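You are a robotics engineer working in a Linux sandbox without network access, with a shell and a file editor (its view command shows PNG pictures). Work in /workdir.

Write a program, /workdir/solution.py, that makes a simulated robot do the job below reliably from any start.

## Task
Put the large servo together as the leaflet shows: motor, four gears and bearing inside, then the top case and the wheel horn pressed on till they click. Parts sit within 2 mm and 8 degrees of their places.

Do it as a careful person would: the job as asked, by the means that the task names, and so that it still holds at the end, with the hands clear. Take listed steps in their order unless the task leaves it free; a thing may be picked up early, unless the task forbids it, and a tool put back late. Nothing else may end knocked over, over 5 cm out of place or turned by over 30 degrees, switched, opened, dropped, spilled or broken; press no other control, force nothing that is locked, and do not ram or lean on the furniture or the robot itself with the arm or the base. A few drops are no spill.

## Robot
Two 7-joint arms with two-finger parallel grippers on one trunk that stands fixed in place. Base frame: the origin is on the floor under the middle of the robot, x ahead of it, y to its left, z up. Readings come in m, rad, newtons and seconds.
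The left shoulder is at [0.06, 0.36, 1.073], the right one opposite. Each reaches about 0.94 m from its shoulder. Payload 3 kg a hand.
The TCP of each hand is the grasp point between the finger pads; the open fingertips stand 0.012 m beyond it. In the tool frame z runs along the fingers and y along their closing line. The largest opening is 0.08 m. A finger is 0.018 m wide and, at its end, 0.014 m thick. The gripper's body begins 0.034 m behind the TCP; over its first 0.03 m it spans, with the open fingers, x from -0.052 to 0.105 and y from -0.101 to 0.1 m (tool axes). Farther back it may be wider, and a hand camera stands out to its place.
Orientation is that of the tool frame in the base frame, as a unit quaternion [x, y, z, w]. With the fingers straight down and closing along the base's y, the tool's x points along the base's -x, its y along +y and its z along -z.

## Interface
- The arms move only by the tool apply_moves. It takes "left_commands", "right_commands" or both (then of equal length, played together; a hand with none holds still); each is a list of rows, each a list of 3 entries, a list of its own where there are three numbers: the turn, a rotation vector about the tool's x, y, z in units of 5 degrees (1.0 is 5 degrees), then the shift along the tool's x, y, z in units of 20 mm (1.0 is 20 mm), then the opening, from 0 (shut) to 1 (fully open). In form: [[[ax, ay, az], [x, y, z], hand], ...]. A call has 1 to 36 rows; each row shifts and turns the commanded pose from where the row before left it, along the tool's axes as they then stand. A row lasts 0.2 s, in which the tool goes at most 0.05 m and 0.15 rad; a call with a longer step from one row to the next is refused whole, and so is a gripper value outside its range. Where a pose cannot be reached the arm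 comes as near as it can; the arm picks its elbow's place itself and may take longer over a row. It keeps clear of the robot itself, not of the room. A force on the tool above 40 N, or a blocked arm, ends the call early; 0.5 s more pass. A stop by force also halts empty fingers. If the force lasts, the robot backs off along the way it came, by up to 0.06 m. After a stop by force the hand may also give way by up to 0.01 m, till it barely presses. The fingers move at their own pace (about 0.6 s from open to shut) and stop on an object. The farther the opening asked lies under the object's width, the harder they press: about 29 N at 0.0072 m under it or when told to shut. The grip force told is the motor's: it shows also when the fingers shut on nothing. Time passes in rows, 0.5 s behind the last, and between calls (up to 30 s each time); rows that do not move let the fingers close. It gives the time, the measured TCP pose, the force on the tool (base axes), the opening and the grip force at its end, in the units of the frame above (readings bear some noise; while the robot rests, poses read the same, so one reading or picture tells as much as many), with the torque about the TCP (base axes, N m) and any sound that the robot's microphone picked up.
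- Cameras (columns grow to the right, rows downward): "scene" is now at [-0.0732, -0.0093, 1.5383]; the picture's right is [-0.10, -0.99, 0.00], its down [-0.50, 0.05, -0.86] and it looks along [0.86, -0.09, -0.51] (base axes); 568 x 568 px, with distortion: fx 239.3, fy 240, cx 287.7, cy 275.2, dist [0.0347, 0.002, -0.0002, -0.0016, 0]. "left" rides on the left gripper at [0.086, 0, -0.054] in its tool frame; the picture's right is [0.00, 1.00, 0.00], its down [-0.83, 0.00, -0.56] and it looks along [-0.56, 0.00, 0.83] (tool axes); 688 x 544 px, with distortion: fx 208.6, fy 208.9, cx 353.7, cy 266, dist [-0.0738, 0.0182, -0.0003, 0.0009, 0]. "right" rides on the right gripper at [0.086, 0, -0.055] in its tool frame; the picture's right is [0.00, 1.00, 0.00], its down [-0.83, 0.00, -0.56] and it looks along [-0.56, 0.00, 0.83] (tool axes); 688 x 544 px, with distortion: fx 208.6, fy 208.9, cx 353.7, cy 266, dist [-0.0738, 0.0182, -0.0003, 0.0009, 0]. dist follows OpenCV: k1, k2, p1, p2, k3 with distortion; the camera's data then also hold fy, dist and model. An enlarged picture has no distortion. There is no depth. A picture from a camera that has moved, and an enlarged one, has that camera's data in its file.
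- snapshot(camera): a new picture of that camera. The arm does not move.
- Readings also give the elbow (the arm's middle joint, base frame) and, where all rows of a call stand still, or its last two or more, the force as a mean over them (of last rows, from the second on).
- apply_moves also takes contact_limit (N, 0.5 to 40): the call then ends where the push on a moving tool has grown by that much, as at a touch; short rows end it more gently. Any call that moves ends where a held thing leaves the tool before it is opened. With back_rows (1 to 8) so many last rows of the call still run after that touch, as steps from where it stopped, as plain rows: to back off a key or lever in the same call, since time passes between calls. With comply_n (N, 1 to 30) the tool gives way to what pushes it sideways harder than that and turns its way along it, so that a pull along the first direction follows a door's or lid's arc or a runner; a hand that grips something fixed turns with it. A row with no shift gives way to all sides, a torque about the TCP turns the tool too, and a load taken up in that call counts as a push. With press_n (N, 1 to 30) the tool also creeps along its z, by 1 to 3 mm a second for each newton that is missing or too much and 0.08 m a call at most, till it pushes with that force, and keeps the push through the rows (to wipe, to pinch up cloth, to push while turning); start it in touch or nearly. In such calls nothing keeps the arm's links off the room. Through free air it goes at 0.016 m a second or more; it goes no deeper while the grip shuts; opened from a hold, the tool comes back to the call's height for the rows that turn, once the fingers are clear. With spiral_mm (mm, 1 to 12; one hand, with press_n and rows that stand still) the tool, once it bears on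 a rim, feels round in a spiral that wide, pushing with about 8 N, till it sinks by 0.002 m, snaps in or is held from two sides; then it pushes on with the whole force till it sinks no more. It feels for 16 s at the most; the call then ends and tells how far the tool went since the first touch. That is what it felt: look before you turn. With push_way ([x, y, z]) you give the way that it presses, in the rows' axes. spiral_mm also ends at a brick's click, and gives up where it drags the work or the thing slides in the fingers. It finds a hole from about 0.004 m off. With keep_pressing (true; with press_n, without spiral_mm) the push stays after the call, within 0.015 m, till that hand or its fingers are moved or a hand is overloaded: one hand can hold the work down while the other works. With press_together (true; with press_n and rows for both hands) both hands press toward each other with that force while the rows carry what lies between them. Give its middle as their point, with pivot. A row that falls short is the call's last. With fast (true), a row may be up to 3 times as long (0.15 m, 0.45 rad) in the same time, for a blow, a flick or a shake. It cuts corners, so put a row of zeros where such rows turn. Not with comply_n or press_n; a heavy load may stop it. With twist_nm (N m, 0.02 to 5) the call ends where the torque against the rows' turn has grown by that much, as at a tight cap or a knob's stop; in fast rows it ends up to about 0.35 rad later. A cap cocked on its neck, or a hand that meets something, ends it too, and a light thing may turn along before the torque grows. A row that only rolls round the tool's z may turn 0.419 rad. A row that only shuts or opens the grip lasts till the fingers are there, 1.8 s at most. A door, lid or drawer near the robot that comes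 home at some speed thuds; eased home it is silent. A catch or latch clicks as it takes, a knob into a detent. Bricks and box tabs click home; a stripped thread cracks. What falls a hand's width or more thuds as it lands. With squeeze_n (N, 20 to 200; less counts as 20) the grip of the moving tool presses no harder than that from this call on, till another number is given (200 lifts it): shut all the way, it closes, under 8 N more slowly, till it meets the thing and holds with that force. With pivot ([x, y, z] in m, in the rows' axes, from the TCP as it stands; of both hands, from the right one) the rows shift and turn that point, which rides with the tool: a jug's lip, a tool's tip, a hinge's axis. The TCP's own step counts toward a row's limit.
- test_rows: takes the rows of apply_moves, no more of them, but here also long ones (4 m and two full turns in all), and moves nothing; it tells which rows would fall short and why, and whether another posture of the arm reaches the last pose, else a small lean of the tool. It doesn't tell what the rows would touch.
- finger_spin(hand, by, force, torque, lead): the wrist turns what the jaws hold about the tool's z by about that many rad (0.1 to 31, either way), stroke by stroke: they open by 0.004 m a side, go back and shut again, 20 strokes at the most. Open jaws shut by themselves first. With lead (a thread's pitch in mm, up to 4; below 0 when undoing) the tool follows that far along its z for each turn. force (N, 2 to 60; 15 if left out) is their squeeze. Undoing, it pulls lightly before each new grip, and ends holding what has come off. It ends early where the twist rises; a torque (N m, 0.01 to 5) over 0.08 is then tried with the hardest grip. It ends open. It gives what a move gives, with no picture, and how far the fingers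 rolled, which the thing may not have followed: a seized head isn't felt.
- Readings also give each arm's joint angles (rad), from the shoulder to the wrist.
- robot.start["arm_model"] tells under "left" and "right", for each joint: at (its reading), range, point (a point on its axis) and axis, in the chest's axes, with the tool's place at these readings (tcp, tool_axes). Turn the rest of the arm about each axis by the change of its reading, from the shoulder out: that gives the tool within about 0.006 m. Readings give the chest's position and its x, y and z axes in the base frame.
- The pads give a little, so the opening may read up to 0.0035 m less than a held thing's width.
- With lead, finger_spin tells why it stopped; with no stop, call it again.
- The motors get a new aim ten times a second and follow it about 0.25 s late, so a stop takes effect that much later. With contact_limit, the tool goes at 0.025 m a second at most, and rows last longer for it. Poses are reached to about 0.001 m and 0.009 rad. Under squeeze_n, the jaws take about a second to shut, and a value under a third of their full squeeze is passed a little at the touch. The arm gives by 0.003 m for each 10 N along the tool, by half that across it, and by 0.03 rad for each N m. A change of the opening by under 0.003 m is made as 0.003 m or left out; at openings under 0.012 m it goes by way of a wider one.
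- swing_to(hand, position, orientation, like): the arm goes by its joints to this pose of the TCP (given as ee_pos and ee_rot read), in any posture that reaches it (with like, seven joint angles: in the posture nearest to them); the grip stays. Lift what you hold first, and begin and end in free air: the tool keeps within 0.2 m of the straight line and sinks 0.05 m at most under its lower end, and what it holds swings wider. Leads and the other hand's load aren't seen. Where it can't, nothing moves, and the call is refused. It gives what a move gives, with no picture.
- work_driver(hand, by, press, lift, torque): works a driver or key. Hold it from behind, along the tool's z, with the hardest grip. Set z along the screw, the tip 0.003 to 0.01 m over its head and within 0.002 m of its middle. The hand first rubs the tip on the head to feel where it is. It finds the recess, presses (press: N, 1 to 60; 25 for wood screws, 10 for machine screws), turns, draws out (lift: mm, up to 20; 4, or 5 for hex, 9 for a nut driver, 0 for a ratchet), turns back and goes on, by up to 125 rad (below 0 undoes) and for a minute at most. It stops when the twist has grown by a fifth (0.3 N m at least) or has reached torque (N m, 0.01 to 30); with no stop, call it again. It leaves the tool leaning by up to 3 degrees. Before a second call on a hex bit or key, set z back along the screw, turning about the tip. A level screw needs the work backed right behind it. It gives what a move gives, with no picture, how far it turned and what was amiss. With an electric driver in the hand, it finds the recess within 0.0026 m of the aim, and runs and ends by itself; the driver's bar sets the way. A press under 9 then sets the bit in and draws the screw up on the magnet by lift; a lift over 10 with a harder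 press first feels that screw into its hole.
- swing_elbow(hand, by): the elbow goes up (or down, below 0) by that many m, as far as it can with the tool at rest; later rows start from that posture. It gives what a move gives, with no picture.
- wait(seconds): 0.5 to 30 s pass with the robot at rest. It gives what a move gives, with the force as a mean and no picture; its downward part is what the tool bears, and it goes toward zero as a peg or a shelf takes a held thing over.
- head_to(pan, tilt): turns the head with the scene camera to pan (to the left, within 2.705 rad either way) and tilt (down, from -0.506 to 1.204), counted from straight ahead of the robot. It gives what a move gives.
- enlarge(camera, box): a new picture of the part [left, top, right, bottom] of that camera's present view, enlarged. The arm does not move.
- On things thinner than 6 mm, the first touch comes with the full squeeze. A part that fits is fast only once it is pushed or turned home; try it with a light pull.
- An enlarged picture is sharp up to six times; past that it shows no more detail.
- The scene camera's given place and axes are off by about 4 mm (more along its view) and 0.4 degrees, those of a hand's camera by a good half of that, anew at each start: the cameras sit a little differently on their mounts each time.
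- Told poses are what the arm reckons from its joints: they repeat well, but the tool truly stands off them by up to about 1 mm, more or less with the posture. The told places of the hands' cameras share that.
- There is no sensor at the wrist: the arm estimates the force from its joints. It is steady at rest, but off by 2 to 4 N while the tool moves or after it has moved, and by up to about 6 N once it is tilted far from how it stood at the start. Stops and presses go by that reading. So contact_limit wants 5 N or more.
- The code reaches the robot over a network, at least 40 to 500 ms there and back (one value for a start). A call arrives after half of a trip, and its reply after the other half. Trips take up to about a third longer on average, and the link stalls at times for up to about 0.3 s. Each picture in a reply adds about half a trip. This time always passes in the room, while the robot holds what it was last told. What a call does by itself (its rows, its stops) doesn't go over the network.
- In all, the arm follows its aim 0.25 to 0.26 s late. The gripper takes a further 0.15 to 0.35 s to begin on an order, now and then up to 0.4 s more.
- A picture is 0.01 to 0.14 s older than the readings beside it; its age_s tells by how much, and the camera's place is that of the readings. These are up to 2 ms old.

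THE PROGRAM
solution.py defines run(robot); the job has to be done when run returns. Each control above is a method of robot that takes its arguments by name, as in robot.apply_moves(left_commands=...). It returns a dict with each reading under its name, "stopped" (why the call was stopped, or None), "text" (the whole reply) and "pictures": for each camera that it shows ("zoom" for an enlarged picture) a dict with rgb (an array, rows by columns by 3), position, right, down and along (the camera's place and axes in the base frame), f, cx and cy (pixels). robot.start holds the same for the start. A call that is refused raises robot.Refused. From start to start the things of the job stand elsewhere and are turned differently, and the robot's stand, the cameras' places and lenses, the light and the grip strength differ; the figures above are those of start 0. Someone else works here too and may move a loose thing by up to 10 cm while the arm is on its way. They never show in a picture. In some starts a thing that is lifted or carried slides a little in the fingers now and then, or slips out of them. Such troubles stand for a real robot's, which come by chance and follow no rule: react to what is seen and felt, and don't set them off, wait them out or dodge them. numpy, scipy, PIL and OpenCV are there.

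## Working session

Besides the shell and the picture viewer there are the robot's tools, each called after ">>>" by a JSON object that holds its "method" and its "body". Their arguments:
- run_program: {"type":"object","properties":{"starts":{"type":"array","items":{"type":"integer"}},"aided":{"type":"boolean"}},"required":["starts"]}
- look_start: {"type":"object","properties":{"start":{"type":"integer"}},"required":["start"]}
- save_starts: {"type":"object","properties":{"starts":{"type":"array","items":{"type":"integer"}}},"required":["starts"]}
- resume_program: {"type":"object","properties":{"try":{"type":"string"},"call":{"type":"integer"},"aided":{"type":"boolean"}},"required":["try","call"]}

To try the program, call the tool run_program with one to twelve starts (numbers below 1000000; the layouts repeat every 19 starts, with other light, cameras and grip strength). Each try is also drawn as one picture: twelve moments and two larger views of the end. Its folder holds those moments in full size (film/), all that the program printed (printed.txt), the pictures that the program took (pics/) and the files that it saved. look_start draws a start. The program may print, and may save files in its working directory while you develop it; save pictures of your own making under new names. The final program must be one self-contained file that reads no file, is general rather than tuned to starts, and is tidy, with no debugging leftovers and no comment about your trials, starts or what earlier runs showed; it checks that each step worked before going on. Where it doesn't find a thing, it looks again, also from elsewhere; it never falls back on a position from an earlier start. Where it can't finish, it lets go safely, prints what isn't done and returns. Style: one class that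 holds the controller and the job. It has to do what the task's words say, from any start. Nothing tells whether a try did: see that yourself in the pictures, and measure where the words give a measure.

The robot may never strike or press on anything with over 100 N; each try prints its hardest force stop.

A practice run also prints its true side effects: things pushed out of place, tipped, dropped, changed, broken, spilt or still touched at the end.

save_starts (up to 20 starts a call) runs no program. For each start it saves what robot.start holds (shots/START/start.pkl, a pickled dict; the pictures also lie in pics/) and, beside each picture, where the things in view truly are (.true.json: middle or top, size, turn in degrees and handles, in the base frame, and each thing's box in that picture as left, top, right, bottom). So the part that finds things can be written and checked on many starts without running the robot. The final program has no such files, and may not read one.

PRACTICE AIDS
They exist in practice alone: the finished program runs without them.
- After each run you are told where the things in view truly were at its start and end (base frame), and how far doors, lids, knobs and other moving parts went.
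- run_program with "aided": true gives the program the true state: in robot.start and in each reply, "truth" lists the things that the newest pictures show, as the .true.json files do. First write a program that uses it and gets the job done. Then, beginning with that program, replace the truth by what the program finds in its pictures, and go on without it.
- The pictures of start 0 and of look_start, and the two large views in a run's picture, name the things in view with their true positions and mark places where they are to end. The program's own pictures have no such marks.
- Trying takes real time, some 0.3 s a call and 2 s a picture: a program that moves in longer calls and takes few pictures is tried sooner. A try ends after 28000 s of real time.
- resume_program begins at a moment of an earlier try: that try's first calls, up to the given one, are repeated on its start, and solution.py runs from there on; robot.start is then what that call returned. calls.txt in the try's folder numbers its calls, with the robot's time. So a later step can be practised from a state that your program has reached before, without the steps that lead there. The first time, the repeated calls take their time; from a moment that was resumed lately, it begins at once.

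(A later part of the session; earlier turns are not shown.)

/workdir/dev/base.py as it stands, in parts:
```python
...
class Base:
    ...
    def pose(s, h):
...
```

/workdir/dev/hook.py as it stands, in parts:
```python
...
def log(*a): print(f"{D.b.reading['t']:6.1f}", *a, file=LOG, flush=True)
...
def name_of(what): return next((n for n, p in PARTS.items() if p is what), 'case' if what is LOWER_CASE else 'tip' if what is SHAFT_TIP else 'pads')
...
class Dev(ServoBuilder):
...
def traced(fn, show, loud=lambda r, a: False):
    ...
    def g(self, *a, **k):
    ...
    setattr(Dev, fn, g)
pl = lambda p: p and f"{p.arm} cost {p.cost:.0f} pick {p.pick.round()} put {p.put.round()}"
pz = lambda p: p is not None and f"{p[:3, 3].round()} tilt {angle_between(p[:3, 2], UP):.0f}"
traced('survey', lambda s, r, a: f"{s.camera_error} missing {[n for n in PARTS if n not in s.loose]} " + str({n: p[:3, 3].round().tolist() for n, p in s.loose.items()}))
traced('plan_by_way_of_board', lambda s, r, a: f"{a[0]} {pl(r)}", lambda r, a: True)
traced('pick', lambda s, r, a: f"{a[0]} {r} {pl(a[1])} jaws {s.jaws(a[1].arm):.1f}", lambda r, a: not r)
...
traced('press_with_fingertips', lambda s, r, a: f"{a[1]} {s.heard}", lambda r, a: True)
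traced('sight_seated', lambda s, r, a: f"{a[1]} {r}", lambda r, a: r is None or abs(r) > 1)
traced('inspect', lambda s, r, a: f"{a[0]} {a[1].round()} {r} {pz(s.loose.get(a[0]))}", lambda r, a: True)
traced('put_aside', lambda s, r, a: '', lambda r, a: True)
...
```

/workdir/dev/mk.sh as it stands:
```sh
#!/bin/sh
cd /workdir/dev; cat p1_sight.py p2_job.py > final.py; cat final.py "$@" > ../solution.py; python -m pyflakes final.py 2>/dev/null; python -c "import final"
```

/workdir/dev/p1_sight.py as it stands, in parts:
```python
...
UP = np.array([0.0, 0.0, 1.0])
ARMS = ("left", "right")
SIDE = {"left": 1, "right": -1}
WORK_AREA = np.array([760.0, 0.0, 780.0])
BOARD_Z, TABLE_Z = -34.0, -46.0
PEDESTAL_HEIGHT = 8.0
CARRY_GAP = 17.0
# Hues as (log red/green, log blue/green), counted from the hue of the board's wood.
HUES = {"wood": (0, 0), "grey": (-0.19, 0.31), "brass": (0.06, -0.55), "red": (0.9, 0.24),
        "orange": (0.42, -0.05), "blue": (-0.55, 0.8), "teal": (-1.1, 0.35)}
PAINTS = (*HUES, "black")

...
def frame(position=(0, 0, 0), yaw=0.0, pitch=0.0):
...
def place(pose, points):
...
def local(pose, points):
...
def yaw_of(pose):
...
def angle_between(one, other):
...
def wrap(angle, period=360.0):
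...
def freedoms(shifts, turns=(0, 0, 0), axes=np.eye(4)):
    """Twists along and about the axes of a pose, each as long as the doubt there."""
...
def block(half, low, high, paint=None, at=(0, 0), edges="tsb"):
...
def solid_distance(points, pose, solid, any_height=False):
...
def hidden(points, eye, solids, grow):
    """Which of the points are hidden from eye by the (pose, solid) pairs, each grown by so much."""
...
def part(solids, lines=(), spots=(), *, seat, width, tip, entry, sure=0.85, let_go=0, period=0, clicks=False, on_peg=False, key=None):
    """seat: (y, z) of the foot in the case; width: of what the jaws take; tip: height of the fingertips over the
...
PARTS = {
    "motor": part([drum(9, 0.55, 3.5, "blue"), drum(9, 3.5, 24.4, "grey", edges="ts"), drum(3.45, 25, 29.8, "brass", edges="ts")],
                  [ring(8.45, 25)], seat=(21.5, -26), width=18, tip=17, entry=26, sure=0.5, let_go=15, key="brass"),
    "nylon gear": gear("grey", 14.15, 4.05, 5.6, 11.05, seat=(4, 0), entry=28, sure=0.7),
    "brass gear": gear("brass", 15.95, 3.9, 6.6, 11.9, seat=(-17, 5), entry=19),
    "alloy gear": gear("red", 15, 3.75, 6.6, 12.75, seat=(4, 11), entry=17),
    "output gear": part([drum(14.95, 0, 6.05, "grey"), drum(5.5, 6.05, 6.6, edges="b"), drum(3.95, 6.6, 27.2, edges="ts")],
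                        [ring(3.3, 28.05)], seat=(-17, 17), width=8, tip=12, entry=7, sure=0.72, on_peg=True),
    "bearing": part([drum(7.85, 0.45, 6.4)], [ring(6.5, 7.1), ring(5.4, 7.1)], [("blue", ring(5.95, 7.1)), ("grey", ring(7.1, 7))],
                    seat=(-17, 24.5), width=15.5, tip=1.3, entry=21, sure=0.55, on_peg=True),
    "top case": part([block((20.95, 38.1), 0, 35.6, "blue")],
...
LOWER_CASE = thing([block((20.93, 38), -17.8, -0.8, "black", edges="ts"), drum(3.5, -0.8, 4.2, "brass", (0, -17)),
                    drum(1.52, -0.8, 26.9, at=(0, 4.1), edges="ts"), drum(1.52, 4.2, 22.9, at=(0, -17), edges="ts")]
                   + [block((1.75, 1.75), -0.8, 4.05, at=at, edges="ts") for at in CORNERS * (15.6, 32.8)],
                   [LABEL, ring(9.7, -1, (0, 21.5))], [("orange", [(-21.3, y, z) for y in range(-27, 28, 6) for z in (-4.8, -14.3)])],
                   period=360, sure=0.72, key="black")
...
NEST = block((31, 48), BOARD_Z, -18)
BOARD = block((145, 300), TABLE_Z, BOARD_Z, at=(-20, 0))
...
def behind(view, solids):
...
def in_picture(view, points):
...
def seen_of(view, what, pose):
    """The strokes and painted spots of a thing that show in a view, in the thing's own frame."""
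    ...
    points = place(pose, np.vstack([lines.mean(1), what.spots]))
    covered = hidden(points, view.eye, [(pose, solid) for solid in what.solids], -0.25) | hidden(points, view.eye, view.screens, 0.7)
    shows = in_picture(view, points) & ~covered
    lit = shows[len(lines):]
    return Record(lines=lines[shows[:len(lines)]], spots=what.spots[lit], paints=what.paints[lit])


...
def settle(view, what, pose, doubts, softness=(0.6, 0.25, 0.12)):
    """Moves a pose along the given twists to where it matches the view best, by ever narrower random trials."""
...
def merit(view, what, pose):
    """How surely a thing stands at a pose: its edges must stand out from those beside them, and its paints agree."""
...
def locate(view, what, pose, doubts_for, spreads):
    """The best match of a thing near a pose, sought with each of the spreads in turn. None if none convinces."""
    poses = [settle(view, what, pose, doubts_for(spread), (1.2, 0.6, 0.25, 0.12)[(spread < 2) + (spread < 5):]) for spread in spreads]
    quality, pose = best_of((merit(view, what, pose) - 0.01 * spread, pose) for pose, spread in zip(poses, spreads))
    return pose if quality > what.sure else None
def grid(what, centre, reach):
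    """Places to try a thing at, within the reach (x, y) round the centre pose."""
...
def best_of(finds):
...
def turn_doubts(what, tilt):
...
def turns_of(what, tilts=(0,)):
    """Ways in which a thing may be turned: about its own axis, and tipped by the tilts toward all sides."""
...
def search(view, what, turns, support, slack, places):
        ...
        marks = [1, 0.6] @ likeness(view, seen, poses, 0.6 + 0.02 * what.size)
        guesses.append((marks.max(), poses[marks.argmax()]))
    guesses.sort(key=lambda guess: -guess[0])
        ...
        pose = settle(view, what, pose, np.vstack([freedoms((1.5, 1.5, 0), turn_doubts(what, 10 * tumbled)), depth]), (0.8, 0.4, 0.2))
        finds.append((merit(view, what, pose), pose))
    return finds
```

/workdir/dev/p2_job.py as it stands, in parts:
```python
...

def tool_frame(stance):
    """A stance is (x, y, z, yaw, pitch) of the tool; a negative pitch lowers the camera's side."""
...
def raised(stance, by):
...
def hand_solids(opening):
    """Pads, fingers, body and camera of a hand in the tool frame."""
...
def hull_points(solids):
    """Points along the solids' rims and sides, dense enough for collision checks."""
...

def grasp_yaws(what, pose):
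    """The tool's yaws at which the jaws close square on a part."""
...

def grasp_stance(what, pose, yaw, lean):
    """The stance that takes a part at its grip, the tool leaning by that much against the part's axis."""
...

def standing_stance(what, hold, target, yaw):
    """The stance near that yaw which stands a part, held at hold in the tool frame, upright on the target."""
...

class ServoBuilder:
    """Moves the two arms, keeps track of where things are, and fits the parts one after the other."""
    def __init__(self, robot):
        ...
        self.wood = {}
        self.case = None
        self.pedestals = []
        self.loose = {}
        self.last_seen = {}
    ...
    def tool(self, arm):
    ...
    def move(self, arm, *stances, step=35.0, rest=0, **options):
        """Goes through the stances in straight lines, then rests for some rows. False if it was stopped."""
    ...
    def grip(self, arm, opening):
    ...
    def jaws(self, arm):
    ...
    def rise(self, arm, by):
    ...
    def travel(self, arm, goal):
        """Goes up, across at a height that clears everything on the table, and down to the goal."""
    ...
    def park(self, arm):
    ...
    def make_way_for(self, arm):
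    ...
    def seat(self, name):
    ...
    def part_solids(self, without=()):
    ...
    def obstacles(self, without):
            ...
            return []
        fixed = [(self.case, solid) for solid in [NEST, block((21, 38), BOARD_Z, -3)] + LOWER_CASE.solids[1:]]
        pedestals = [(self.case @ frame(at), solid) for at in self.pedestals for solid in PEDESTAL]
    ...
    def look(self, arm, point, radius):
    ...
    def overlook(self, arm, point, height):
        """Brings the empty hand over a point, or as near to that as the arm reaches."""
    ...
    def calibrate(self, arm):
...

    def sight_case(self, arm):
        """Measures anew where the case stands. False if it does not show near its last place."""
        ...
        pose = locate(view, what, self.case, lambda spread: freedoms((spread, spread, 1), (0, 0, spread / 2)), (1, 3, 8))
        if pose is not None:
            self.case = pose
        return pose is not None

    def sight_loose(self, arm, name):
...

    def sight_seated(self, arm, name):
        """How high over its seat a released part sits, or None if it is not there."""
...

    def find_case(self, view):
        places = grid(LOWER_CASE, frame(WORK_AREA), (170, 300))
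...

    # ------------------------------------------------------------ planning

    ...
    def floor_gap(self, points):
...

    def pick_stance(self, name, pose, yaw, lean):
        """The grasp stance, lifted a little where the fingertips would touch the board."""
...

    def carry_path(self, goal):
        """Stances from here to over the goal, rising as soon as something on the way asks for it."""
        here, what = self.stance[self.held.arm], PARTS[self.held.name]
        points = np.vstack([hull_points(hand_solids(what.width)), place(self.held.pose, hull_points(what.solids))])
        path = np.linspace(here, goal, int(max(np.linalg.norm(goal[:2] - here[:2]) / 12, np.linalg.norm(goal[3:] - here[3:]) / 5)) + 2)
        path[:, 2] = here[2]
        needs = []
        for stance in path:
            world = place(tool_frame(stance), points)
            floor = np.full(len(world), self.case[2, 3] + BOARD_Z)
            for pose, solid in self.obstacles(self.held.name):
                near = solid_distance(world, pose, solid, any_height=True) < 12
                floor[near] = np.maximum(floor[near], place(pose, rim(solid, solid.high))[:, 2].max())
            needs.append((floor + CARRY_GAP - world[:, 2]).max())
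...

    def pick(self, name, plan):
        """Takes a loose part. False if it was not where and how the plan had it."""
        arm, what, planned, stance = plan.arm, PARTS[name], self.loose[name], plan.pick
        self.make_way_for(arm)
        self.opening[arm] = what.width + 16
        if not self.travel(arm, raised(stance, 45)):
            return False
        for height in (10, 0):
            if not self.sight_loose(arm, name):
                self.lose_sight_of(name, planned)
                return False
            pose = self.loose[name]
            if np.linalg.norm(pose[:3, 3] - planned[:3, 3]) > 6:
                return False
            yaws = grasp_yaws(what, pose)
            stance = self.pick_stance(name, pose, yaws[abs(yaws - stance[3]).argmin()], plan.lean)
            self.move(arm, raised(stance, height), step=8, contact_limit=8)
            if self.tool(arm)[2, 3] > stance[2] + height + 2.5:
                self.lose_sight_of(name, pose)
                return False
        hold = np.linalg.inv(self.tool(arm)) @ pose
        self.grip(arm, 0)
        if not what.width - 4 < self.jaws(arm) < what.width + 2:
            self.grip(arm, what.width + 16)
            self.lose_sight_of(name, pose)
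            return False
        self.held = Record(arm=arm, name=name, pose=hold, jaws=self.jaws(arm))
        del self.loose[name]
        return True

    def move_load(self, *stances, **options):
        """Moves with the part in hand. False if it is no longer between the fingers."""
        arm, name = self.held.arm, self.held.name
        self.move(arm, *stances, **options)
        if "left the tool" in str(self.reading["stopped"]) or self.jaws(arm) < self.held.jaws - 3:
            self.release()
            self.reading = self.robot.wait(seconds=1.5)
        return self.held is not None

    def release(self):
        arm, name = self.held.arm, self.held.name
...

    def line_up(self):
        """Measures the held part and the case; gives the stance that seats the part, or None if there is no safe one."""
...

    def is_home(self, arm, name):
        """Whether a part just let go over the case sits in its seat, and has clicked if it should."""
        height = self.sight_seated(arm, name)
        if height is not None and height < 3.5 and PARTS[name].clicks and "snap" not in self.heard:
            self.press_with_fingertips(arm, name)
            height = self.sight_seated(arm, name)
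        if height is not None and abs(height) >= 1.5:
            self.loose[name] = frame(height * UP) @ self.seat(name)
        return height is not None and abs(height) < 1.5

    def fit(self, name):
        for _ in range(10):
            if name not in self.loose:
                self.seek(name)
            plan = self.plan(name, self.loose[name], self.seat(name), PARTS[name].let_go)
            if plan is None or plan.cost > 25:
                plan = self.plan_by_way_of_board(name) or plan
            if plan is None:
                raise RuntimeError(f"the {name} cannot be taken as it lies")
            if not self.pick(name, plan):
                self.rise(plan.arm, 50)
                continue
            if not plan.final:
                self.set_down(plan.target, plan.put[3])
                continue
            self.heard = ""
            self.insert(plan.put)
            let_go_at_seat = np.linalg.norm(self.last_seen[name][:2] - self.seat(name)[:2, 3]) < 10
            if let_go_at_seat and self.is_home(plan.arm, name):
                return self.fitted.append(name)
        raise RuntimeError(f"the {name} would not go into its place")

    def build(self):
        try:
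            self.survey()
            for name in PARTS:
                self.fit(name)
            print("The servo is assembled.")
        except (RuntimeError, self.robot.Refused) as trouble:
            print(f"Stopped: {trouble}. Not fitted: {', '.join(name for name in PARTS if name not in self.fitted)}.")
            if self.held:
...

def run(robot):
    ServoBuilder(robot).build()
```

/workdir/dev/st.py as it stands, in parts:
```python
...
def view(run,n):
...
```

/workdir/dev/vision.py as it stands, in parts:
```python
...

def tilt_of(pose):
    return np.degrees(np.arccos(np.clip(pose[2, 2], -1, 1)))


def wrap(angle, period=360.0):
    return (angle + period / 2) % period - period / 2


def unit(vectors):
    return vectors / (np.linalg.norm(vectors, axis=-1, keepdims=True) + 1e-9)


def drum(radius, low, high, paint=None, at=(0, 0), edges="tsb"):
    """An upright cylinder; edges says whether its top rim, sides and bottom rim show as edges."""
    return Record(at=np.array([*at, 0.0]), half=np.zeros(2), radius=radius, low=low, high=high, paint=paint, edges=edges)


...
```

View /tmp/a.png

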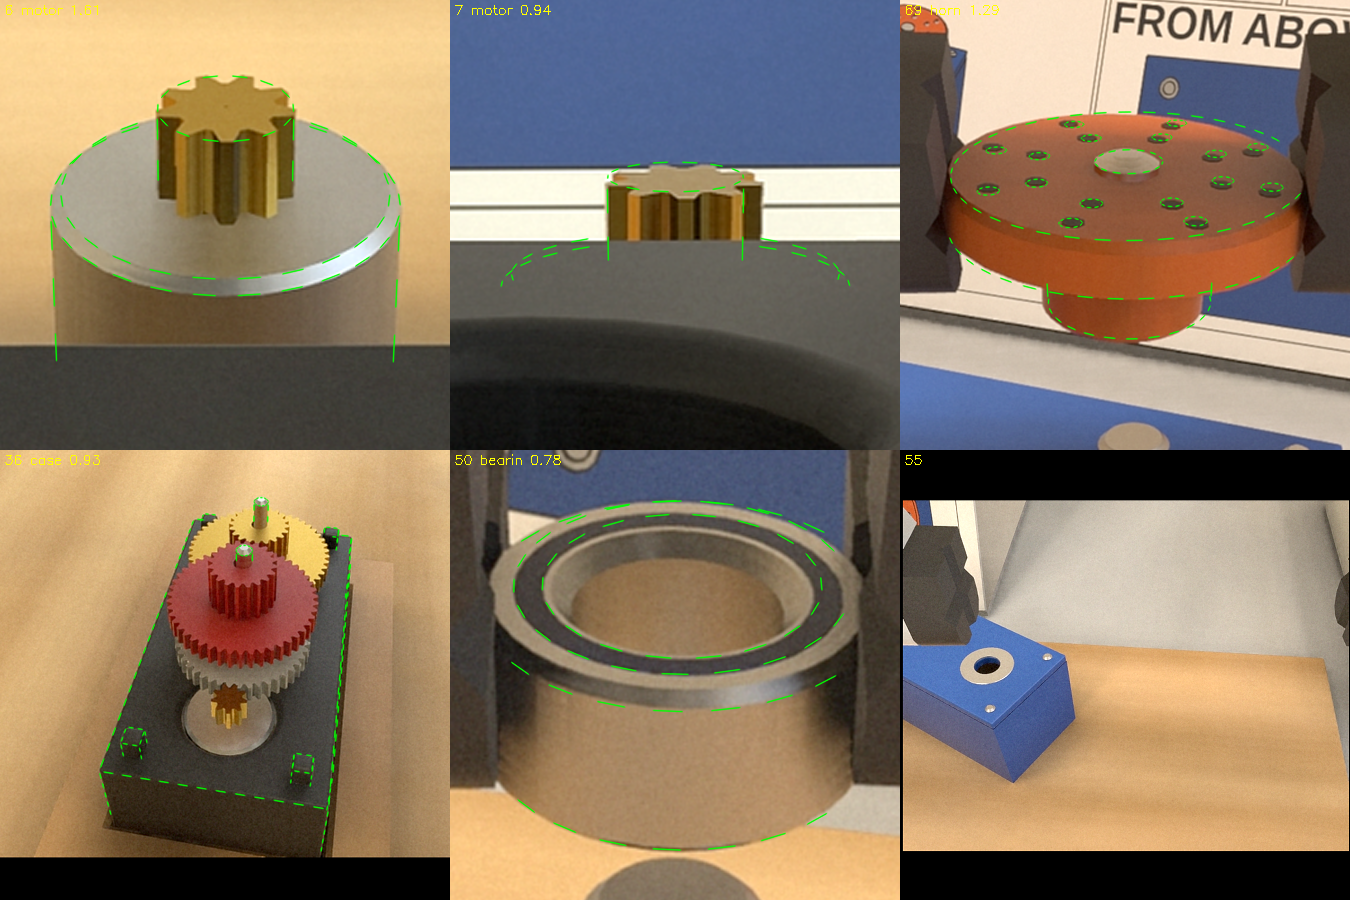

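```bash
cd /workdir/dev; cat > t11.py <<'EOF'
from st import *
import time
for run,n in (('017_start13',69),('017_start13',71),('016_start3',106),('016_start3',50),('017_start12',64)):
    fs=[f for f in fits(run) if f['n']==n and f['who']=='sight_held']
    if not fs: continue
    f=max(fs,key=lambda f:f['merit']); v=view(run,n); what=PARTS[f['name']]; tool=v.d['tool']; pose=f['pose']
    print(run,n,f['name'],[round(g['merit'],2) for g in fs], local(tool,pose[:3,3]))
    for tag,db in (('same',freedoms((1,.4,1),(0,2,0),tool)),('wide',freedoms((2,.4,2),(0,5,0),tool)),('roll',freedoms((1,.6,1),(2,3,0),tool))):
        p=pose
        for k in range(2):
            p=settle(v,what,p,np.vstack([db,freedoms((0,0,0),(0,0,2*bool(what.period)))]),(.6,.25,.12))
            print('  ',tag,round(merit(v,what,p),2),local(tool,p[:3,3]),np.degrees(p[:3,2]@tool[:3,:2]),round(yaw_of(p),1))
EOF
python t11.py
```

```text
017_start13 69 horn [np.float64(1.27), np.float64(1.29), np.float64(1.29), np.float64(1.29)] [ 3.91 -0.69 15.02]
   same 1.29 [ 4.05 -0.76 14.93] [-13.93   0.09] 87.8
   same 1.29 [ 3.97 -0.76 14.99] [-13.92   0.09] 87.7
   wide 1.29 [ 4.02 -0.74 14.95] [-13.92   0.09] 88.0
   wide 1.29 [ 3.96 -0.72 14.99] [-13.9    0.09] 88.0
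   roll 1.68 [ 3.6   0.01 15.38] [-14.01  -2.21] 90.2
   roll 1.68 [ 3.47  0.03 15.47] [-13.97  -2.27] 90.3
017_start13 71 horn [np.float64(1.31), np.float64(1.3), np.float64(1.3), np.float64(1.3)] [ 3.67 -0.2  14.89]
   same 1.31 [ 3.73 -0.19 14.85] [-13.83   0.09] 89.5
   same 1.31 [ 3.7  -0.18 14.87] [-13.82   0.09] 89.5
   wide 1.31 [ 3.69 -0.19 14.88] [-13.81   0.09] 89.5
   wide 1.31 [ 3.69 -0.18 14.88] [-13.82   0.09] 89.5
   roll 1.68 [ 3.41  0.54 15.24] [-13.98  -2.17] 91.2
   roll 1.68 [ 3.34  0.56 15.28] [-13.96  -2.24] 91.3
016_start3 106 horn [np.float64(1.02)] [ 1.32 -0.09 15.58]
   same 1.02 [ 1.19  0.07 15.69] [-5.32  0.25] 89.6
   same 1.02 [ 1.12  0.06 15.75] [-5.19  0.24] 89.7
   wide 1.01 [ 0.98  0.1  15.83] [-5.26  0.26] 89.5
   wide 1.01 [ 0.93  0.09 15.86] [-5.25  0.26] 89.5
   roll 1.03 [ 1.23  0.04 15.7 ] [-5.17 -0.31] 90.8
   roll 1.03 [ 1.23  0.05 15.7 ] [-5.17 -0.29] 90.8
016_start3 50 bearing [np.float64(0.78)] [ 3.58 -0.22 11.97]
   same 0.78 [ 3.65 -0.23 11.9 ] [-6.11 -0.11] -9.7
   same 0.78 [ 3.72 -0.24 11.84] [-6.03 -0.11] -9.7
   wide 0.88 [ 2.76 -0.14 12.95] [-8.11 -0.11] -9.7
   wide 0.78 [ 3.56 -0.21 11.98] [-6.24 -0.11] -9.7
   roll 0.78 [ 3.56 -0.18 11.99] [-6.29 -0.45] -9.7
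   roll 0.78 [ 3.56 -0.17 11.99] [-6.29 -0.47] -9.7
```

```bash
cd /workdir/dev; cp p1_sight.py p1_old.py; cp p2_job.py p2_old.py; python - <<'EOF'
s=open('p1_sight.py').read()
s=s.replace('''CARRY_GAP = 17.0
''','''CARRY_GAP = 17.0
STRAY_REACH = 100.0
# Merits of a match: worth a closer look, and beyond doubt wherever it is found.
PLAUSIBLE, CERTAIN = 0.5, 1.0
''')
s=s.replace("entry=26, sure=0.5, let_go","entry=26, let_go").replace("entry=28, sure=0.7)","entry=28)").replace("entry=7, sure=0.72,","entry=7,").replace("entry=21, sure=0.55","entry=21, sure=0.65")
s=s.replace('''    covered = hidden(points, view.eye, [(pose, solid) for solid in what.solids], -0.25) | hidden(points, view.eye, view.screens, 0.7)
    shows = in_picture(view, points) & ~covered
    lit = shows[len(lines):]
    return Record(lines=lines[shows[:len(lines)]], spots=what.spots[lit], paints=what.paints[lit])
''','''    facing = ~hidden(points, view.eye, [(pose, solid) for solid in what.solids], -0.25)
    shows = facing & in_picture(view, points) & ~hidden(points, view.eye, view.screens, 0.7)
    drawn, lit = np.split(shows, [len(lines)])
    return Record(lines=lines[drawn], spots=what.spots[lit], paints=what.paints[lit], share=shows.sum() / max(1, facing.sum()))
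''')
s=s.replace("merit(view, what, pose) - 0.01 * spread","merit(view, what, pose) - 0.015 * spread")
s=s.replace('''        guesses.append((marks.max(), poses[marks.argmax()]))''','''        guesses.append((marks.max() * seen.share ** 0.25, poses[marks.argmax()]))''')
s=s.replace('''        finds.append((merit(view, what, pose), pose))''','''        finds.append((merit(view, what, pose) * min(1, 1.1 * seen_of(view, what, pose).share ** 0.5), pose))''')
open('p1_sight.py','w').write(s)

s=open('p2_job.py').read()
def swap(a,b,new):
    global s
    i=s.index(a); j=s.index(b,i); s=s[:i]+new+s[j:]
swap('def grasp_yaws','def grasp_stance','''def tilt_of(pose):
    return angle_between(pose[:3, 2], UP)


def grasp_yaws(what, pose):
    """The tool's yaws at which the jaws close square on a part."""
    level = not 10 < tilt_of(pose) < 170
    ways = [] if level else [pose[:, 2]]
    if what.period == 360 and abs(pose[2, 0]) < 0.2:
        ways = [np.cross(pose[:3, 0], UP)]
    if not ways:
        return np.arange(-230.0, 231, 10)
    return np.degrees(np.arctan2(ways[0][1], ways[0][0])) + np.arange(-360, 361, 180)


''')
swap('def standing_stance','class ServoBuilder','''def standing_stance(what, hold, target, yaw, pitches=(-90, 90)):
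    """The stance near that yaw which stands a part, held at hold in the tool frame, on the target, as nearly
    upright as the range of pitches allows."""
    stance = np.r_[0, 0, 0, yaw, np.clip(np.degrees(np.arctan2(hold[0, 2], -hold[2, 2])), *pitches)]
    if what.period and tilt_of(tool_frame(stance) @ hold) < 10:
        stance[3] += wrap(yaw_of(target) - yaw_of(tool_frame(stance) @ hold), what.period)
    stance[:3] = target[:3, 3] - place(tool_frame(stance), hold[:3, 3])
    return stance


''')
s=s.replace("block((21, 38), BOARD_Z, -3)","block((21, 38), BOARD_Z, -1.5)")
swap('    def sight_case','    def sight_seated','''    def case_model(self):
        return PARTS["top case"] if "top case" in self.fitted else LOWER_CASE

    def sight_case(self, arm):
        """Measures anew where the case stands. False if it does not show near its last place."""
        what = self.case_model()
        view = self.look(arm, place(self.case, what.middle), 52)
        view = behind(view, [(self.case, NEST)] + self.part_solids([] if what is LOWER_CASE else ["top case"]))
        pose = locate(view, what, self.case, lambda spread: freedoms((spread, spread, 1), (0, 0, spread / 2)), (1, 3, 8))
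        if pose is not None:
            self.case = pose
        return pose is not None

    def sight_loose(self, arm, name):
        """Measures anew where a loose part stands, unless it is hidden. False if it is no longer there."""
        what, pose = PARTS[name], self.loose[name]
        view = behind(self.look(arm, place(pose, what.middle), 1.3 * what.size + 10), self.obstacles(name))
        if seen_of(view, what, pose).share > 0.4:
            turns = turn_doubts(what, 3 * (tilt_of(pose) > 0.1))
            pose = locate(view, what, pose, lambda spread: freedoms((spread, spread, 1.5), turns), (1, 2.5, 4))
        if pose is None:
            self.lose_sight_of(name, self.loose[name])
            return False
        self.loose[name] = pose
        return True

    def sight_held(self):
        """Measures how the part sits between the fingers. Gives the view, or None if the part is not made out."""
        arm, what = self.held.arm, PARTS[self.held.name]
        view = self.look(arm, place(self.tool(arm) @ self.held.pose, what.middle), 1.2 * what.size + 12)
        tool, spin = self.tool(arm), freedoms((0, 0, 0), (0, 0, 2 * bool(what.period)))
        pose = locate(view, what, tool @ self.held.pose,
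                      lambda spread: np.vstack([freedoms((spread, 0.4, spread), (1, 2 * spread, 0), tool), spin]), (0.7, 1.5, 3, 7))
        if pose is None:
            return None
        self.held.pose = np.linalg.inv(tool) @ pose
        return view

''')
swap('    def find_case','    # ------------------------------------------------------------ planning','''    def view_from_above(self, point, height, radius):
        arm = ARMS[int(point[1] < 0)]
        self.overlook(arm, point, height)
        return self.look(arm, point, radius)

    def seek_case(self):
        what = self.case_model()
        for along in (-1, 150, -150):
            view = self.view_from_above(WORK_AREA + [0, along, 0], 170, 150)
            places = grid(what, frame(WORK_AREA), (170, 300))
            quality, pose = best_of(search(view, what, turns_of(what), WORK_AREA[2] + 5 + what.solids[0].low, 4, places))
            if quality > PLAUSIBLE:
                known, self.case = self.case, pose
                self.overlook("right", pose[:3, 3], 100)
                if self.sight_case("right"):
                    return
                self.case = known
        raise RuntimeError("the case was not found")

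    def survey(self):
        """Calibrates both cameras, finds the lower case, and then the parts on the board round it."""
        views = []
        for arm in ARMS:
            self.overlook(arm, WORK_AREA + [-40, 130 * SIDE[arm], 0], 200)
            self.calibrate(arm)
            views += [self.look(arm, WORK_AREA + [-10, along * SIDE[arm], -20], 165) for along in (60, 230)]
        self.seek_case()
        for name in ("top case", "alloy gear", "horn", "brass gear", "output gear", "nylon gear", "motor", "bearing"):
            what = PARTS[name]
            places = grid(what, self.case @ frame(BOARD.at), BOARD.half + 8)
            support = self.case[2, 3] + BOARD_Z + PEDESTAL_HEIGHT * what.on_peg
            finds = [find for view in views
                     for find in search(behind(view, self.obstacles(name)), what, turns_of(what), support, 0.7, places)]
            if self.confirm(name, finds) and what.on_peg:
                self.pedestals.append(np.r_[local(self.case, self.loose[name][:3, 3])[:2], BOARD_Z + PEDESTAL_HEIGHT])

    def confirm(self, name, finds):
        """Takes the best of the finds if it is beyond doubt; else looks from close by at the best few."""
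        for _ in range(3):
            quality, pose = best_of(finds)
            if quality > CERTAIN and tilt_of(pose) < 1:
                self.loose[name] = pose
                return True
            if quality > PLAUSIBLE and self.inspect(name, place(pose, PARTS[name].middle)):
                return True
            finds = [find for find in finds if np.linalg.norm((find[1] - pose)[:2, 3]) > 25]
        return False

    def inspect(self, name, point):
        """Looks from close by whether a part lies round a point, however it is turned."""
        what, board = PARTS[name], self.case[2, 3] + BOARD_Z
        point = np.r_[point[:2], board + 10]
        view = behind(self.view_from_above(point, 95, 1.3 * what.size + 35), self.obstacles(name))
        places, best = grid(what, frame(point), (35, 35)), (CERTAIN, None)
        supports = [board + 3, board + TABLE_Z - BOARD_Z] if abs(local(self.case, point)[:2]).max() > 70 else board + np.array([3, 18, 36, 52])
        for tilts, handicap in (((0,), 0), (range(20, 181, 20), 0.05)):
            for support in supports:
                quality, pose = best_of(search(view, what, turns_of(what, tilts), support, 6, places))
                best = best_of([best, (quality - handicap, pose)])
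            if best[0] > 1.3 * CERTAIN:
                break
        if best[1] is not None:
            self.loose[name] = best[1]
        return best[1] is not None

    def seek(self, name):
        """Looks for a part where it last was, then round there, then all over the board and the table beside it."""
        what = PARTS[name]
        last = [self.last_seen.pop(name)] if name in self.last_seen else []
        if last and self.inspect(name, last[0]):
            return True
        for centre in last + [place(self.case, (x, y, 0)) for x in (-70, 40) for y in (0, 170, -170, 320, -320)]:
            centre = np.r_[centre[:2], self.case[2, 3] + BOARD_Z]
            view = behind(self.view_from_above(centre, 170, 140), self.obstacles(name))
            places = grid(what, frame(centre), (130, 150))
            for tilts in ((0,), (45, 100, 135, 180)):
                if self.confirm(name, search(view, what, turns_of(what, tilts), centre[2] + 2, 4, places)):
                    return True
        return False

    def lose_sight_of(self, name, pose):
        self.loose.pop(name, None)
        self.last_seen[name] = place(pose, PARTS[name].middle)

''')
swap('    def pick_stance','    def carry_path','''    def off_the_floor(self, stance, points):
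        """The stance, lifted where those points of the tool frame would touch the board or the table."""
        return raised(stance, max(0, 1.2 - self.floor_gap(place(tool_frame(stance), points))))

    def plan(self, name, source, target, let_go=0.0):
        """The cheapest way to take a part at the source and stand it on the target; None if there is none."""
        what, solids, best = PARTS[name], self.obstacles(name), None
        opened, loosened = (hull_points(hand_solids(what.width + gap)) for gap in (16, 6))
        for lean, arm in itertools.product((-8, -14, -20, -27, -34, -42, 20, 28, 36, 44, 54, 64), ARMS):
            lean_cost = 0.2 * abs(lean) + 5 * (lean > 0)
            if best and lean_cost > best.cost:
                continue
            grasps = [grasp_stance(what, source, yaw, lean) for yaw in grasp_yaws(what, source)]
            picks = [self.off_the_floor(grasp, opened[opened[:, 2] > -7]) for grasp in grasps]
            pick_costs = np.array([self.stance_cost(arm, pick, opened, solids) if pick[2] < grasp[2] + 4 else np.inf
                                   for grasp, pick in zip(grasps, picks)])
            for index in np.argsort(pick_costs)[:3 if what.period else 1]:
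                pick = picks[index]
                hold = np.linalg.inv(tool_frame(pick)) @ source
                if np.isinf(pick_costs[index]) or (what.period == 360 and abs(hold[1, 0]) < 0.98):
                    break
                for yaw in pick[3] + np.arange(-360, 361, what.period or 10):
                    put = standing_stance(what, hold, target, yaw)
                    cost = self.stance_cost(arm, raised(put, let_go), loosened, solids) + 0.01 * abs(put[3] - pick[3])
                    cost += lean_cost + pick_costs[index]
                    if cost < (best.cost if best else np.inf):
                        best = Record(cost=cost, arm=arm, pick=pick, width=what.width, opening=what.width + 16, put=put, spot=None)
        return best

    def free_spots(self, name, near):
        """Poses on the board with room for a part and the fingers, the handiest first."""
        spots = place(self.case, [(x, y, BOARD_Z) for x in range(-130, 61, 30) for y in range(-240, 241, 40)])
        room = np.min([solid_distance(spots, pose, solid, any_height=True) for pose, solid in self.obstacles(name)], 0)
        spots = spots[room > PARTS[name].size + 27]
        return sorted(spots, key=lambda spot: np.linalg.norm(spot - near) + np.linalg.norm(spot - self.case[:3, 3]) + spot[0])

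    def plan_regrasp(self, name):
        """A move to a spot on the board from which the part is easy to fit."""
        what, source = PARTS[name], self.loose[name]
        for spot in self.free_spots(name, source[:3, 3])[:12]:
            for yaw in (-45, 0, -90) if what.period == 360 else (0,):
                target = frame(spot, yaw_of(self.case) + yaw)
                plan = self.plan(name, source, target)
                onward = plan and self.plan(name, target, self.seat(name), what.let_go)
                if onward and onward.cost < 18:
                    plan.spot = target
                    return plan
        return None

    def plan_rescue(self, name):
        """Takes a tumbled or hemmed-in part round its widest place and turns it toward upright on a free spot."""
        what, source, solids, best = PARTS[name], self.loose[name], self.obstacles(name), None
        widest, hull = max(what.solids, key=lambda solid: solid.radius), place(source, hull_points(what.solids))
        centre = place(source, (0, 0, (widest.low + widest.high) / 2))
        centre[2] = max(centre[2] + 4, hull[:, 2].max() - 18)
        for yaw, pitch, (shift, lift) in itertools.product(grasp_yaws(what, source), (-27, -18, -8, 20, 36), ((0, 0), (5, 0), (-5, 0), (0, 4))):
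            width = np.ptp(local(frame(yaw=yaw), hull)[:, 1])
            opened = hull_points(hand_solids(min(80, width + 9)))
            pick = self.off_the_floor(np.r_[place(frame(centre, yaw), (shift, 0, lift)), yaw, pitch], opened[opened[:, 2] > -7])
            hold = np.linalg.inv(tool_frame(pick)) @ source
            askew = tilt_of(tool_frame(standing_stance(what, hold, source, yaw, REST_PITCHES)) @ hold)
            for arm in ARMS:
                cost = self.stance_cost(arm, pick, opened, solids) + 0.6 * askew + 0.05 * abs(pitch) + abs(shift) + lift
                if cost < (best.cost if best else np.inf):
                    best = Record(cost=cost, arm=arm, pick=pick, width=width, opening=min(80, width + 9))
        return best

    def plan_rest(self, near):
        """A stance that rests the part in hand on a free spot of the board, as nearly upright as the hand can turn it."""
        arm, name, hold, what = self.held.arm, self.held.name, self.held.pose, PARTS[self.held.name]
        hand, solids = hull_points(hand_solids(self.held.jaws + 8)), self.obstacles(name)
        points, here, options = np.vstack([hand, place(hold, hull_points(what.solids))]), self.stance[arm], []
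        for rank, spot in enumerate(self.free_spots(name, near)[:15]):
            for turn in range(-120, 121, 30):
                target = frame(spot, yaw_of(self.tool(arm) @ hold) + turn)
                stance = self.off_the_floor(standing_stance(what, hold, target, here[3] + turn, REST_PITCHES), points)
                options.append((-self.stance_cost(arm, stance, hand, solids) - 0.3 * rank - 0.02 * abs(turn), stance))
        return best_of(options)[1]

''')
s=s.replace('''def tool_frame(stance):''','''REST_PITCHES = (-32, 62)


def tool_frame(stance):''')
s=s.replace('''            for pose, solid in self.obstacles(self.held.name):
                near = solid_distance(world, pose, solid, any_height=True) < 12
''','''            for pose, solid, margin in solids:
                near = solid_distance(world, pose, solid, any_height=True) < margin
''').replace('''        needs = []
        for stance in path:''','''        solids = [(pose, solid, 12) for pose, solid in self.obstacles(self.held.name)]
        solids += [(pose, solid, STRAY_REACH) for name, pose in self.loose.items() if not PARTS[name].on_peg for solid in PARTS[name].solids]
        needs = []
        for stance in path:''').replace("hull_points(hand_solids(what.width)), place(self.held.pose","hull_points(hand_solids(self.held.jaws)), place(self.held.pose")
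s=s.replace('''        """Stances from here to over the goal, rising as soon as something on the way asks for it."""''','''        """Stances from here to over the goal, rising as soon as something on the way asks for it. Parts that stand
        free are given a wide berth, since they may have been moved."""''')
swap('    def pick(self','    def line_up','''    def pick(self, name, plan):
        """Takes a loose part. False if it was not where and how the plan had it."""
        arm, what, planned = plan.arm, PARTS[name], self.loose[name]
        self.make_way_for(arm)
        self.opening[arm] = plan.opening
        if not self.travel(arm, raised(plan.pick, 45)):
            return False
        for height in (10, 0):
            if not self.sight_loose(arm, name):
                return False
            pose = self.loose[name]
            shift, yaws = place(pose, what.middle) - place(planned, what.middle), grasp_yaws(what, pose)
            turn = min(yaws - plan.pick[3], key=abs)
            if np.linalg.norm(shift) > 6 or abs(turn) > 10:
                return False
            stance = plan.pick + [*shift, turn, 0]
            self.move(arm, raised(stance, height), step=8, contact_limit=8)
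            if self.tool(arm)[2, 3] > stance[2] + height + 2.5:
                for other in [other for other in self.loose if other == name or not PARTS[other].on_peg]:
                    self.lose_sight_of(other, self.loose[other])
                return False
        hold = np.linalg.inv(self.tool(arm)) @ pose
        self.grip(arm, 0)
        if not plan.width - 4 < self.jaws(arm) < plan.width + 2:
            self.grip(arm, plan.opening)
            self.lose_sight_of(name, pose)
            return False
        self.held = Record(arm=arm, name=name, pose=hold, jaws=self.jaws(arm))
        del self.loose[name]
        return True

    def move_load(self, *stances, **options):
        """Moves with the part in hand. False if it is no longer between the fingers."""
        arm = self.held.arm
        self.move(arm, *stances, **options)
        if "left the tool" in str(self.reading["stopped"]) or self.jaws(arm) < self.held.jaws - 3:
            self.release()
            self.reading = self.robot.wait(seconds=1.5)
        return self.held is not None

    def release(self):
        held, self.held = self.held, None
        self.lose_sight_of(held.name, self.tool(held.arm) @ held.pose)
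        self.grip(held.arm, held.jaws + 7.5)
        self.rise(held.arm, 50)

    def set_down(self, goal):
        """Carries the part in hand to a stance that rests it on the board, and lets it go there."""
        if self.move_load(*self.carry_path(goal), step=20) and self.move_load(raised(goal, -2.5), step=4, contact_limit=8):
            self.release()

    def put_aside(self):
        self.set_down(self.plan_rest(self.tool(self.held.arm)[:3, 3]))

''')
swap('    def is_home','def run(robot)','''    def is_home(self, arm, name):
        """Whether a part just let go sits in its seat. One that should click and has not is pressed again."""
        what = PARTS[name]
        if what.clicks and "snap" in self.heard:
            return True
        at_seat = np.linalg.norm(self.last_seen[name][:2] - self.seat(name)[:2, 3]) < 10
        height = self.sight_seated(arm, name) if at_seat else None
        if height is None:
            return False
        if what.clicks and height < 4:
            self.press_with_fingertips(arm, name)
            return "snap" in self.heard
        return abs(height) < 1.9

    def attempt(self, name):
        """Takes the part and either fits it, or moves it to where that is easier. True once it is fitted."""
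        plan = self.plan(name, self.loose[name], self.seat(name), PARTS[name].let_go)
        direct = plan
        if plan is None or plan.cost > 25:
            plan = self.plan_regrasp(name) or plan or self.plan_rescue(name)
        if plan is None:
            self.lose_sight_of(name, self.loose[name])
        elif not self.pick(name, plan):
            self.rise(plan.arm, 50)
        elif plan is direct:
            self.heard = ""
            self.insert(plan.put)
            return self.is_home(plan.arm, name)
        elif hasattr(plan, "put"):
            self.set_down(plan.put)
        else:
            self.put_aside()
        return False

    def fit(self, name):
        for _ in range(12):
            for other in [other for other in self.last_seen if other != name]:
                self.seek(other)
            if name not in self.loose and not self.seek(name):
                raise RuntimeError(f"the {name} was not found")
            if self.attempt(name):
                del self.last_seen[name]
                return self.fitted.append(name)
            if self.case_lost:
                self.seek_case()
        raise RuntimeError(f"the {name} could not be put into its place")

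    def build(self):
        try:
            self.survey()
            for name in PARTS:
                self.fit(name)
            print("The servo is assembled.")
        except (RuntimeError, self.robot.Refused) as trouble:
            print(f"Stopped: {trouble}. Not fitted: {', '.join(name for name in PARTS if name not in self.fitted)}.")
            if self.held:
                self.put_aside()
        for arm in ARMS:
            self.park(arm)


''')
s=s.replace('''        if pose is not None:
            self.case = pose
        return pose is not None
''','''        self.case_lost = pose is None
        if not self.case_lost:
            self.case = pose
        return not self.case_lost
''').replace('''        self.case = None
        self.pedestals''','''        self.case = None
        self.case_lost = False
        self.pedestals''').replace(", put=put, spot=None)",", put=put)").replace('''                    plan.spot = target
''','')
open('p2_job.py','w').write(s)

s=open('hook.py').read()
s=s.replace("traced('plan_by_way_of_board', lambda s, r, a: f\"{a[0]} {pl(r)}\", lambda r, a: True)","traced('plan_regrasp', lambda s, r, a: f\"{a[0]} {pl(r)}\", lambda r, a: True)\ntraced('plan_rescue', lambda s, r, a: f\"{a[0]} {pl(r)}\", lambda r, a: True)\ntraced('plan_rest', lambda s, r, a: f\"{r}\")\ntraced('seek_case', lambda s, r, a: f\"{s.case[:3,3]}\")")
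s=s.replace("put {p.put.round()}","put {getattr(p, 'put', np.zeros(0)).round()}")
s=s.replace("""traced('inspect', lambda s, r, a: f"{a[0]} {a[1].round()} {r} {pz(s.loose.get(a[0]))}", lambda r, a: True)""","""traced('inspect', lambda s, r, a: f"v{D.n} {a[0]} {a[1].round()} {r} {pz(s.loose.get(a[0]))}", lambda r, a: D.b.reading['t'] > D.surveyed)
_search = search
def search(view, what, turns, support, slack, places):
    t0 = time.process_time(); r = _search(view, what, turns, support, slack, places); q, p = best_of(r)
    log('    search', getattr(view, 'n', 0), name_of(what), len(turns), f'{support:.0f} {q:.2f}', pz(p), f'({time.process_time() - t0:.1f}s)')
    if p is not None: pickle.dump(dict(n=getattr(view, 'n', 0), who='search', name=name_of(what), pose=p, merit=q, screens=view.screens), D.fits); D.fits.flush()
    return r
D.surveyed = 1e9
_sv = Dev.survey
def survey(self):
    _sv(self); D.surveyed = self.reading['t']
    if len(self.loose) < 8: print('missing', [n for n in PARTS if n not in self.loose])
Dev.survey = survey""")
s=s.replace("r is None or abs(r) > 1)","r is None or abs(r) > 1.3)")
open('hook.py','w').write(s)
EOF
./mk.sh hook.py; cat > t12.py <<'EOF'
from st import *
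import time
b,d=builder('017_start12',14)
def rest(what,xy,tilt,side,z=752):
    p=frame(yaw=side,pitch=tilt); p[:2,3]=np.array(xy)-place(p,what.middle)[:2]; p[2,3]=z-place(p,what.lines[:,0])[:,2].min(); return p
for name,tilt in (('motor',90),('nylon gear',180),('brass gear',137),('output gear',117),('bearing',90),('bearing',180),('horn',43),('horn',180),('top case',90)):
  for side in (10,100,200):
    what=PARTS[name]; old=b.loose.get(name); b.loose[name]=rest(what,(660,60),tilt,side); t=time.time()
    p=b.plan(name,b.loose[name],b.seat(name),what.let_go); how='direct'
    if not p: p=b.plan_regrasp(name); how='regrasp'
    if not p: p=b.plan_rescue(name); how='rescue'
    out=''
    if p and how=='rescue':
        b.held=Record(arm=p.arm,name=name,pose=np.linalg.inv(tool_frame(p.pick))@b.loose.pop(name),jaws=p.width-1.5); b.stance[p.arm]=p.pick
        b.tool=lambda arm:tool_frame(p.pick); r=b.plan_rest(p.pick[:3]); w=tool_frame(r)@b.held.pose
        out=f'rest {r.round()} tilt {tilt_of(w):.0f} drop {place(w,hull_points(what.solids))[:,2].min()-752:.0f}'; b.held=None
    print(name,tilt,side,how,p and (p.arm,round(p.cost),p.pick.round(),round(p.width),getattr(p,'put',np.zeros(0)).round()),out,f'{time.time()-t:.0f}s')
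    b.loose.pop(name,None)
    if old is not None: b.loose[name]=old
EOF
python t12.py 2>&1 | sed 's/array//g; s/np.float64//g; s/  */ /g'
```

```text
motor 90 10 direct ('left', 40, ([ 675., 63., 768., -170., -26.]), 18, ([ 770., 31., 790., -170., 64.])) 0s
motor 90 100 direct ('left', 31, ([657., 75., 768., -80., -26.]), 18, ([ 770., 31., 790., -170., 64.])) 0s
motor 90 200 direct ('right', 32, ([646., 55., 768., 20., -26.]), 18, ([770., 31., 790., 190., 64.])) 0s
nylon gear 180 10 rescue ('left', 56, ([660., 60., 768., -30., -27.]), 28, ([], dtype=float64)) rest [ 642. 48. 770. -150. 62.] tilt 91 drop 3 3s
nylon gear 180 100 rescue ('left', 56, ([660., 60., 768., -30., -27.]), 28, ([], dtype=float64)) rest [ 642. 48. 770. -150. 62.] tilt 91 drop 3 3s
nylon gear 180 200 rescue ('left', 56, ([660., 60., 768., -30., -27.]), 28, ([], dtype=float64)) rest [ 642. 48. 770. -150. 62.] tilt 91 drop 3 3s
brass gear 137 10 rescue ('left', 38, ([ 657., 60., 768., -170., -18.]), 32, ([], dtype=float64)) rest [ 644. 50. 770. -170. 62.] tilt 57 drop 3 0s
brass gear 137 100 rescue ('left', 31, ([660., 57., 768., -80., -27.]), 32, ([], dtype=float64)) rest [ 644. 50. 770. -170. 62.] tilt 48 drop 5 0s
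brass gear 137 200 rescue ('right', 30, ([663., 61., 768., 20., -27.]), 32, ([], dtype=float64)) rest [ 646. 48. 770. -100. 62.] tilt 48 drop 5 0s
output gear 117 10 rescue ('left', 26, ([ 650., 58., 771., -170., -18.]), 30, ([], dtype=float64)) rest [ 644. 50. 770. -170. 62.] tilt 37 drop 6 0s
output gear 117 100 rescue ('left', 19, ([662., 50., 771., -80., -27.]), 30, ([], dtype=float64)) rest [ 644. 50. 770. -170. 62.] tilt 28 drop 8 0s
output gear 117 200 rescue ('right', 18, ([669., 63., 771., 20., -27.]), 30, ([], dtype=float64)) rest [ 676. 48. 770. -100. 62.] tilt 28 drop 8 0s
bearing 90 10 rescue ('left', 10, ([ 660., 60., 767., -170., -18.]), 16, ([], dtype=float64)) rest [ 640. 50. 770. -170. 62.] tilt 10 drop 12 0s
bearing 90 100 rescue ('left', 3, ([660., 60., 768., -80., -27.]), 16, ([], dtype=float64)) rest [ 639. 49. 770. -170. 62.] tilt 1 drop 15 0s
bearing 90 200 rescue ('right', 2, ([660., 60., 768., 20., -27.]), 16, ([], dtype=float64)) rest [ 645. 43. 770. -100. 62.] tilt 1 drop 15 0s
bearing 180 10 rescue ('left', 60, ([660., 60., 768., -30., -27.]), 16, ([], dtype=float64)) rest [ 639. 46. 770. -150. 62.] tilt 91 drop 10 3s
bearing 180 100 rescue ('left', 60, ([660., 60., 768., -30., -27.]), 16, ([], dtype=float64)) rest [ 639. 46. 770. -150. 62.] tilt 91 drop 10 3s
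bearing 180 200 rescue ('left', 60, ([660., 60., 768., -30., -27.]), 16, ([], dtype=float64)) rest [ 639. 46. 770. -150. 62.] tilt 91 drop 10 3s
horn 43 10 direct ('left', 4, ([666., 61., 770., 10., 29.]), 34, ([775., -7., 839., -0., -14.])) 0s
horn 43 100 direct ('right', 8, ([659., 66., 771., 100., 16.]), 34, ([775., -8., 840., 45., -27.])) 0s
horn 43 200 direct ('left', 6, ([ 654., 58., 770., -160., 35.]), 34, ([776., -7., 839., -45., -8.])) 0s
horn 180 10 rescue ('left', 60, ([660., 60., 768., -30., -27.]), 34, ([], dtype=float64)) rest [ 644. 50. 770. -150. 62.] tilt 91 drop 1 3s
horn 180 100 rescue ('left', 60, ([660., 60., 768., -30., -27.]), 34, ([], dtype=float64)) rest [ 644. 50. 770. -150. 62.] tilt 91 drop 1 4s
horn 180 200 rescue ('left', 60, ([660., 60., 768., -30., -27.]), 34, ([], dtype=float64)) rest [ 644. 50. 770. -150. 62.] tilt 91 drop 1 3s
top case 90 10 rescue ('left', 10, ([ 660., 60., 777., -170., -18.]), 76, ([], dtype=float64)) rest [ 645. 51. 775. -170. 62.] tilt 10 drop 1 1s
top case 90 100 rescue ('left', 3, ([660., 60., 777., -80., -27.]), 76, ([], dtype=float64)) rest [ 643. 50. 771. -170. 62.] tilt 1 drop 1 1s
top case 90 200 rescue ('right', 2, ([660., 60., 777., 20., -27.]), 76, ([], dtype=float64)) rest [ 645. 47. 774. -100. 62.] tilt 1 drop 3 3s
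```

```bash
cd /workdir/dev; sed -i 's/20, 28, 36, 44, 54, 64), ARMS/20, 28, 36, 44), ARMS/' p2_job.py; cat > drop.py <<'EOF'

# ---- test hook: let every part fall once on its way
_ins = Dev.insert; DROPPED = set(); RNG = np.random.default_rng(int(time.time()))
def insert(self, goal):
    n, arm = self.held.name, self.held.arm
    if n in DROPPED or n not in DROP: return _ins(self, goal)
    DROPPED.add(n); path = self.carry_path(goal); k = int(len(path) * RNG.uniform(*SPAN))
    if TURN:
        path = path[:k + 2]; path[:, 2] = np.maximum(path[:, 2], 815); self.move(arm, raised(self.stance[arm], 40), *path[:k + 1], step=20)
        self.move(arm, np.r_[path[k][:4], RNG.uniform(*TURN)]); self.grip(arm, self.held.jaws + 8)
    else:
        self.move(arm, *path[:k + 1], step=20); self.opening[arm] = self.held.jaws + 8
        self.move(arm, *path[k + 1:k + 3], step=20, rest=2)
    print(f"{self.reading['t']:.0f} TESTDROP", n, (self.tool(arm) @ self.held.pose)[:3, 3].round()); log('TESTDROP', n)
    self.release(); self.reading = self.robot.wait(seconds=1.5)
Dev.insert = insert
EOF
echo "DROP = list(PARTS); SPAN = (0.35, 0.8); TURN = None" > d1.py; echo "DROP = list(PARTS); SPAN = (0.25, 0.45); TURN = (55, 85)" > d2.py; ./mk.sh hook.py drop.py d1.py
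```

```text
(no output)
```

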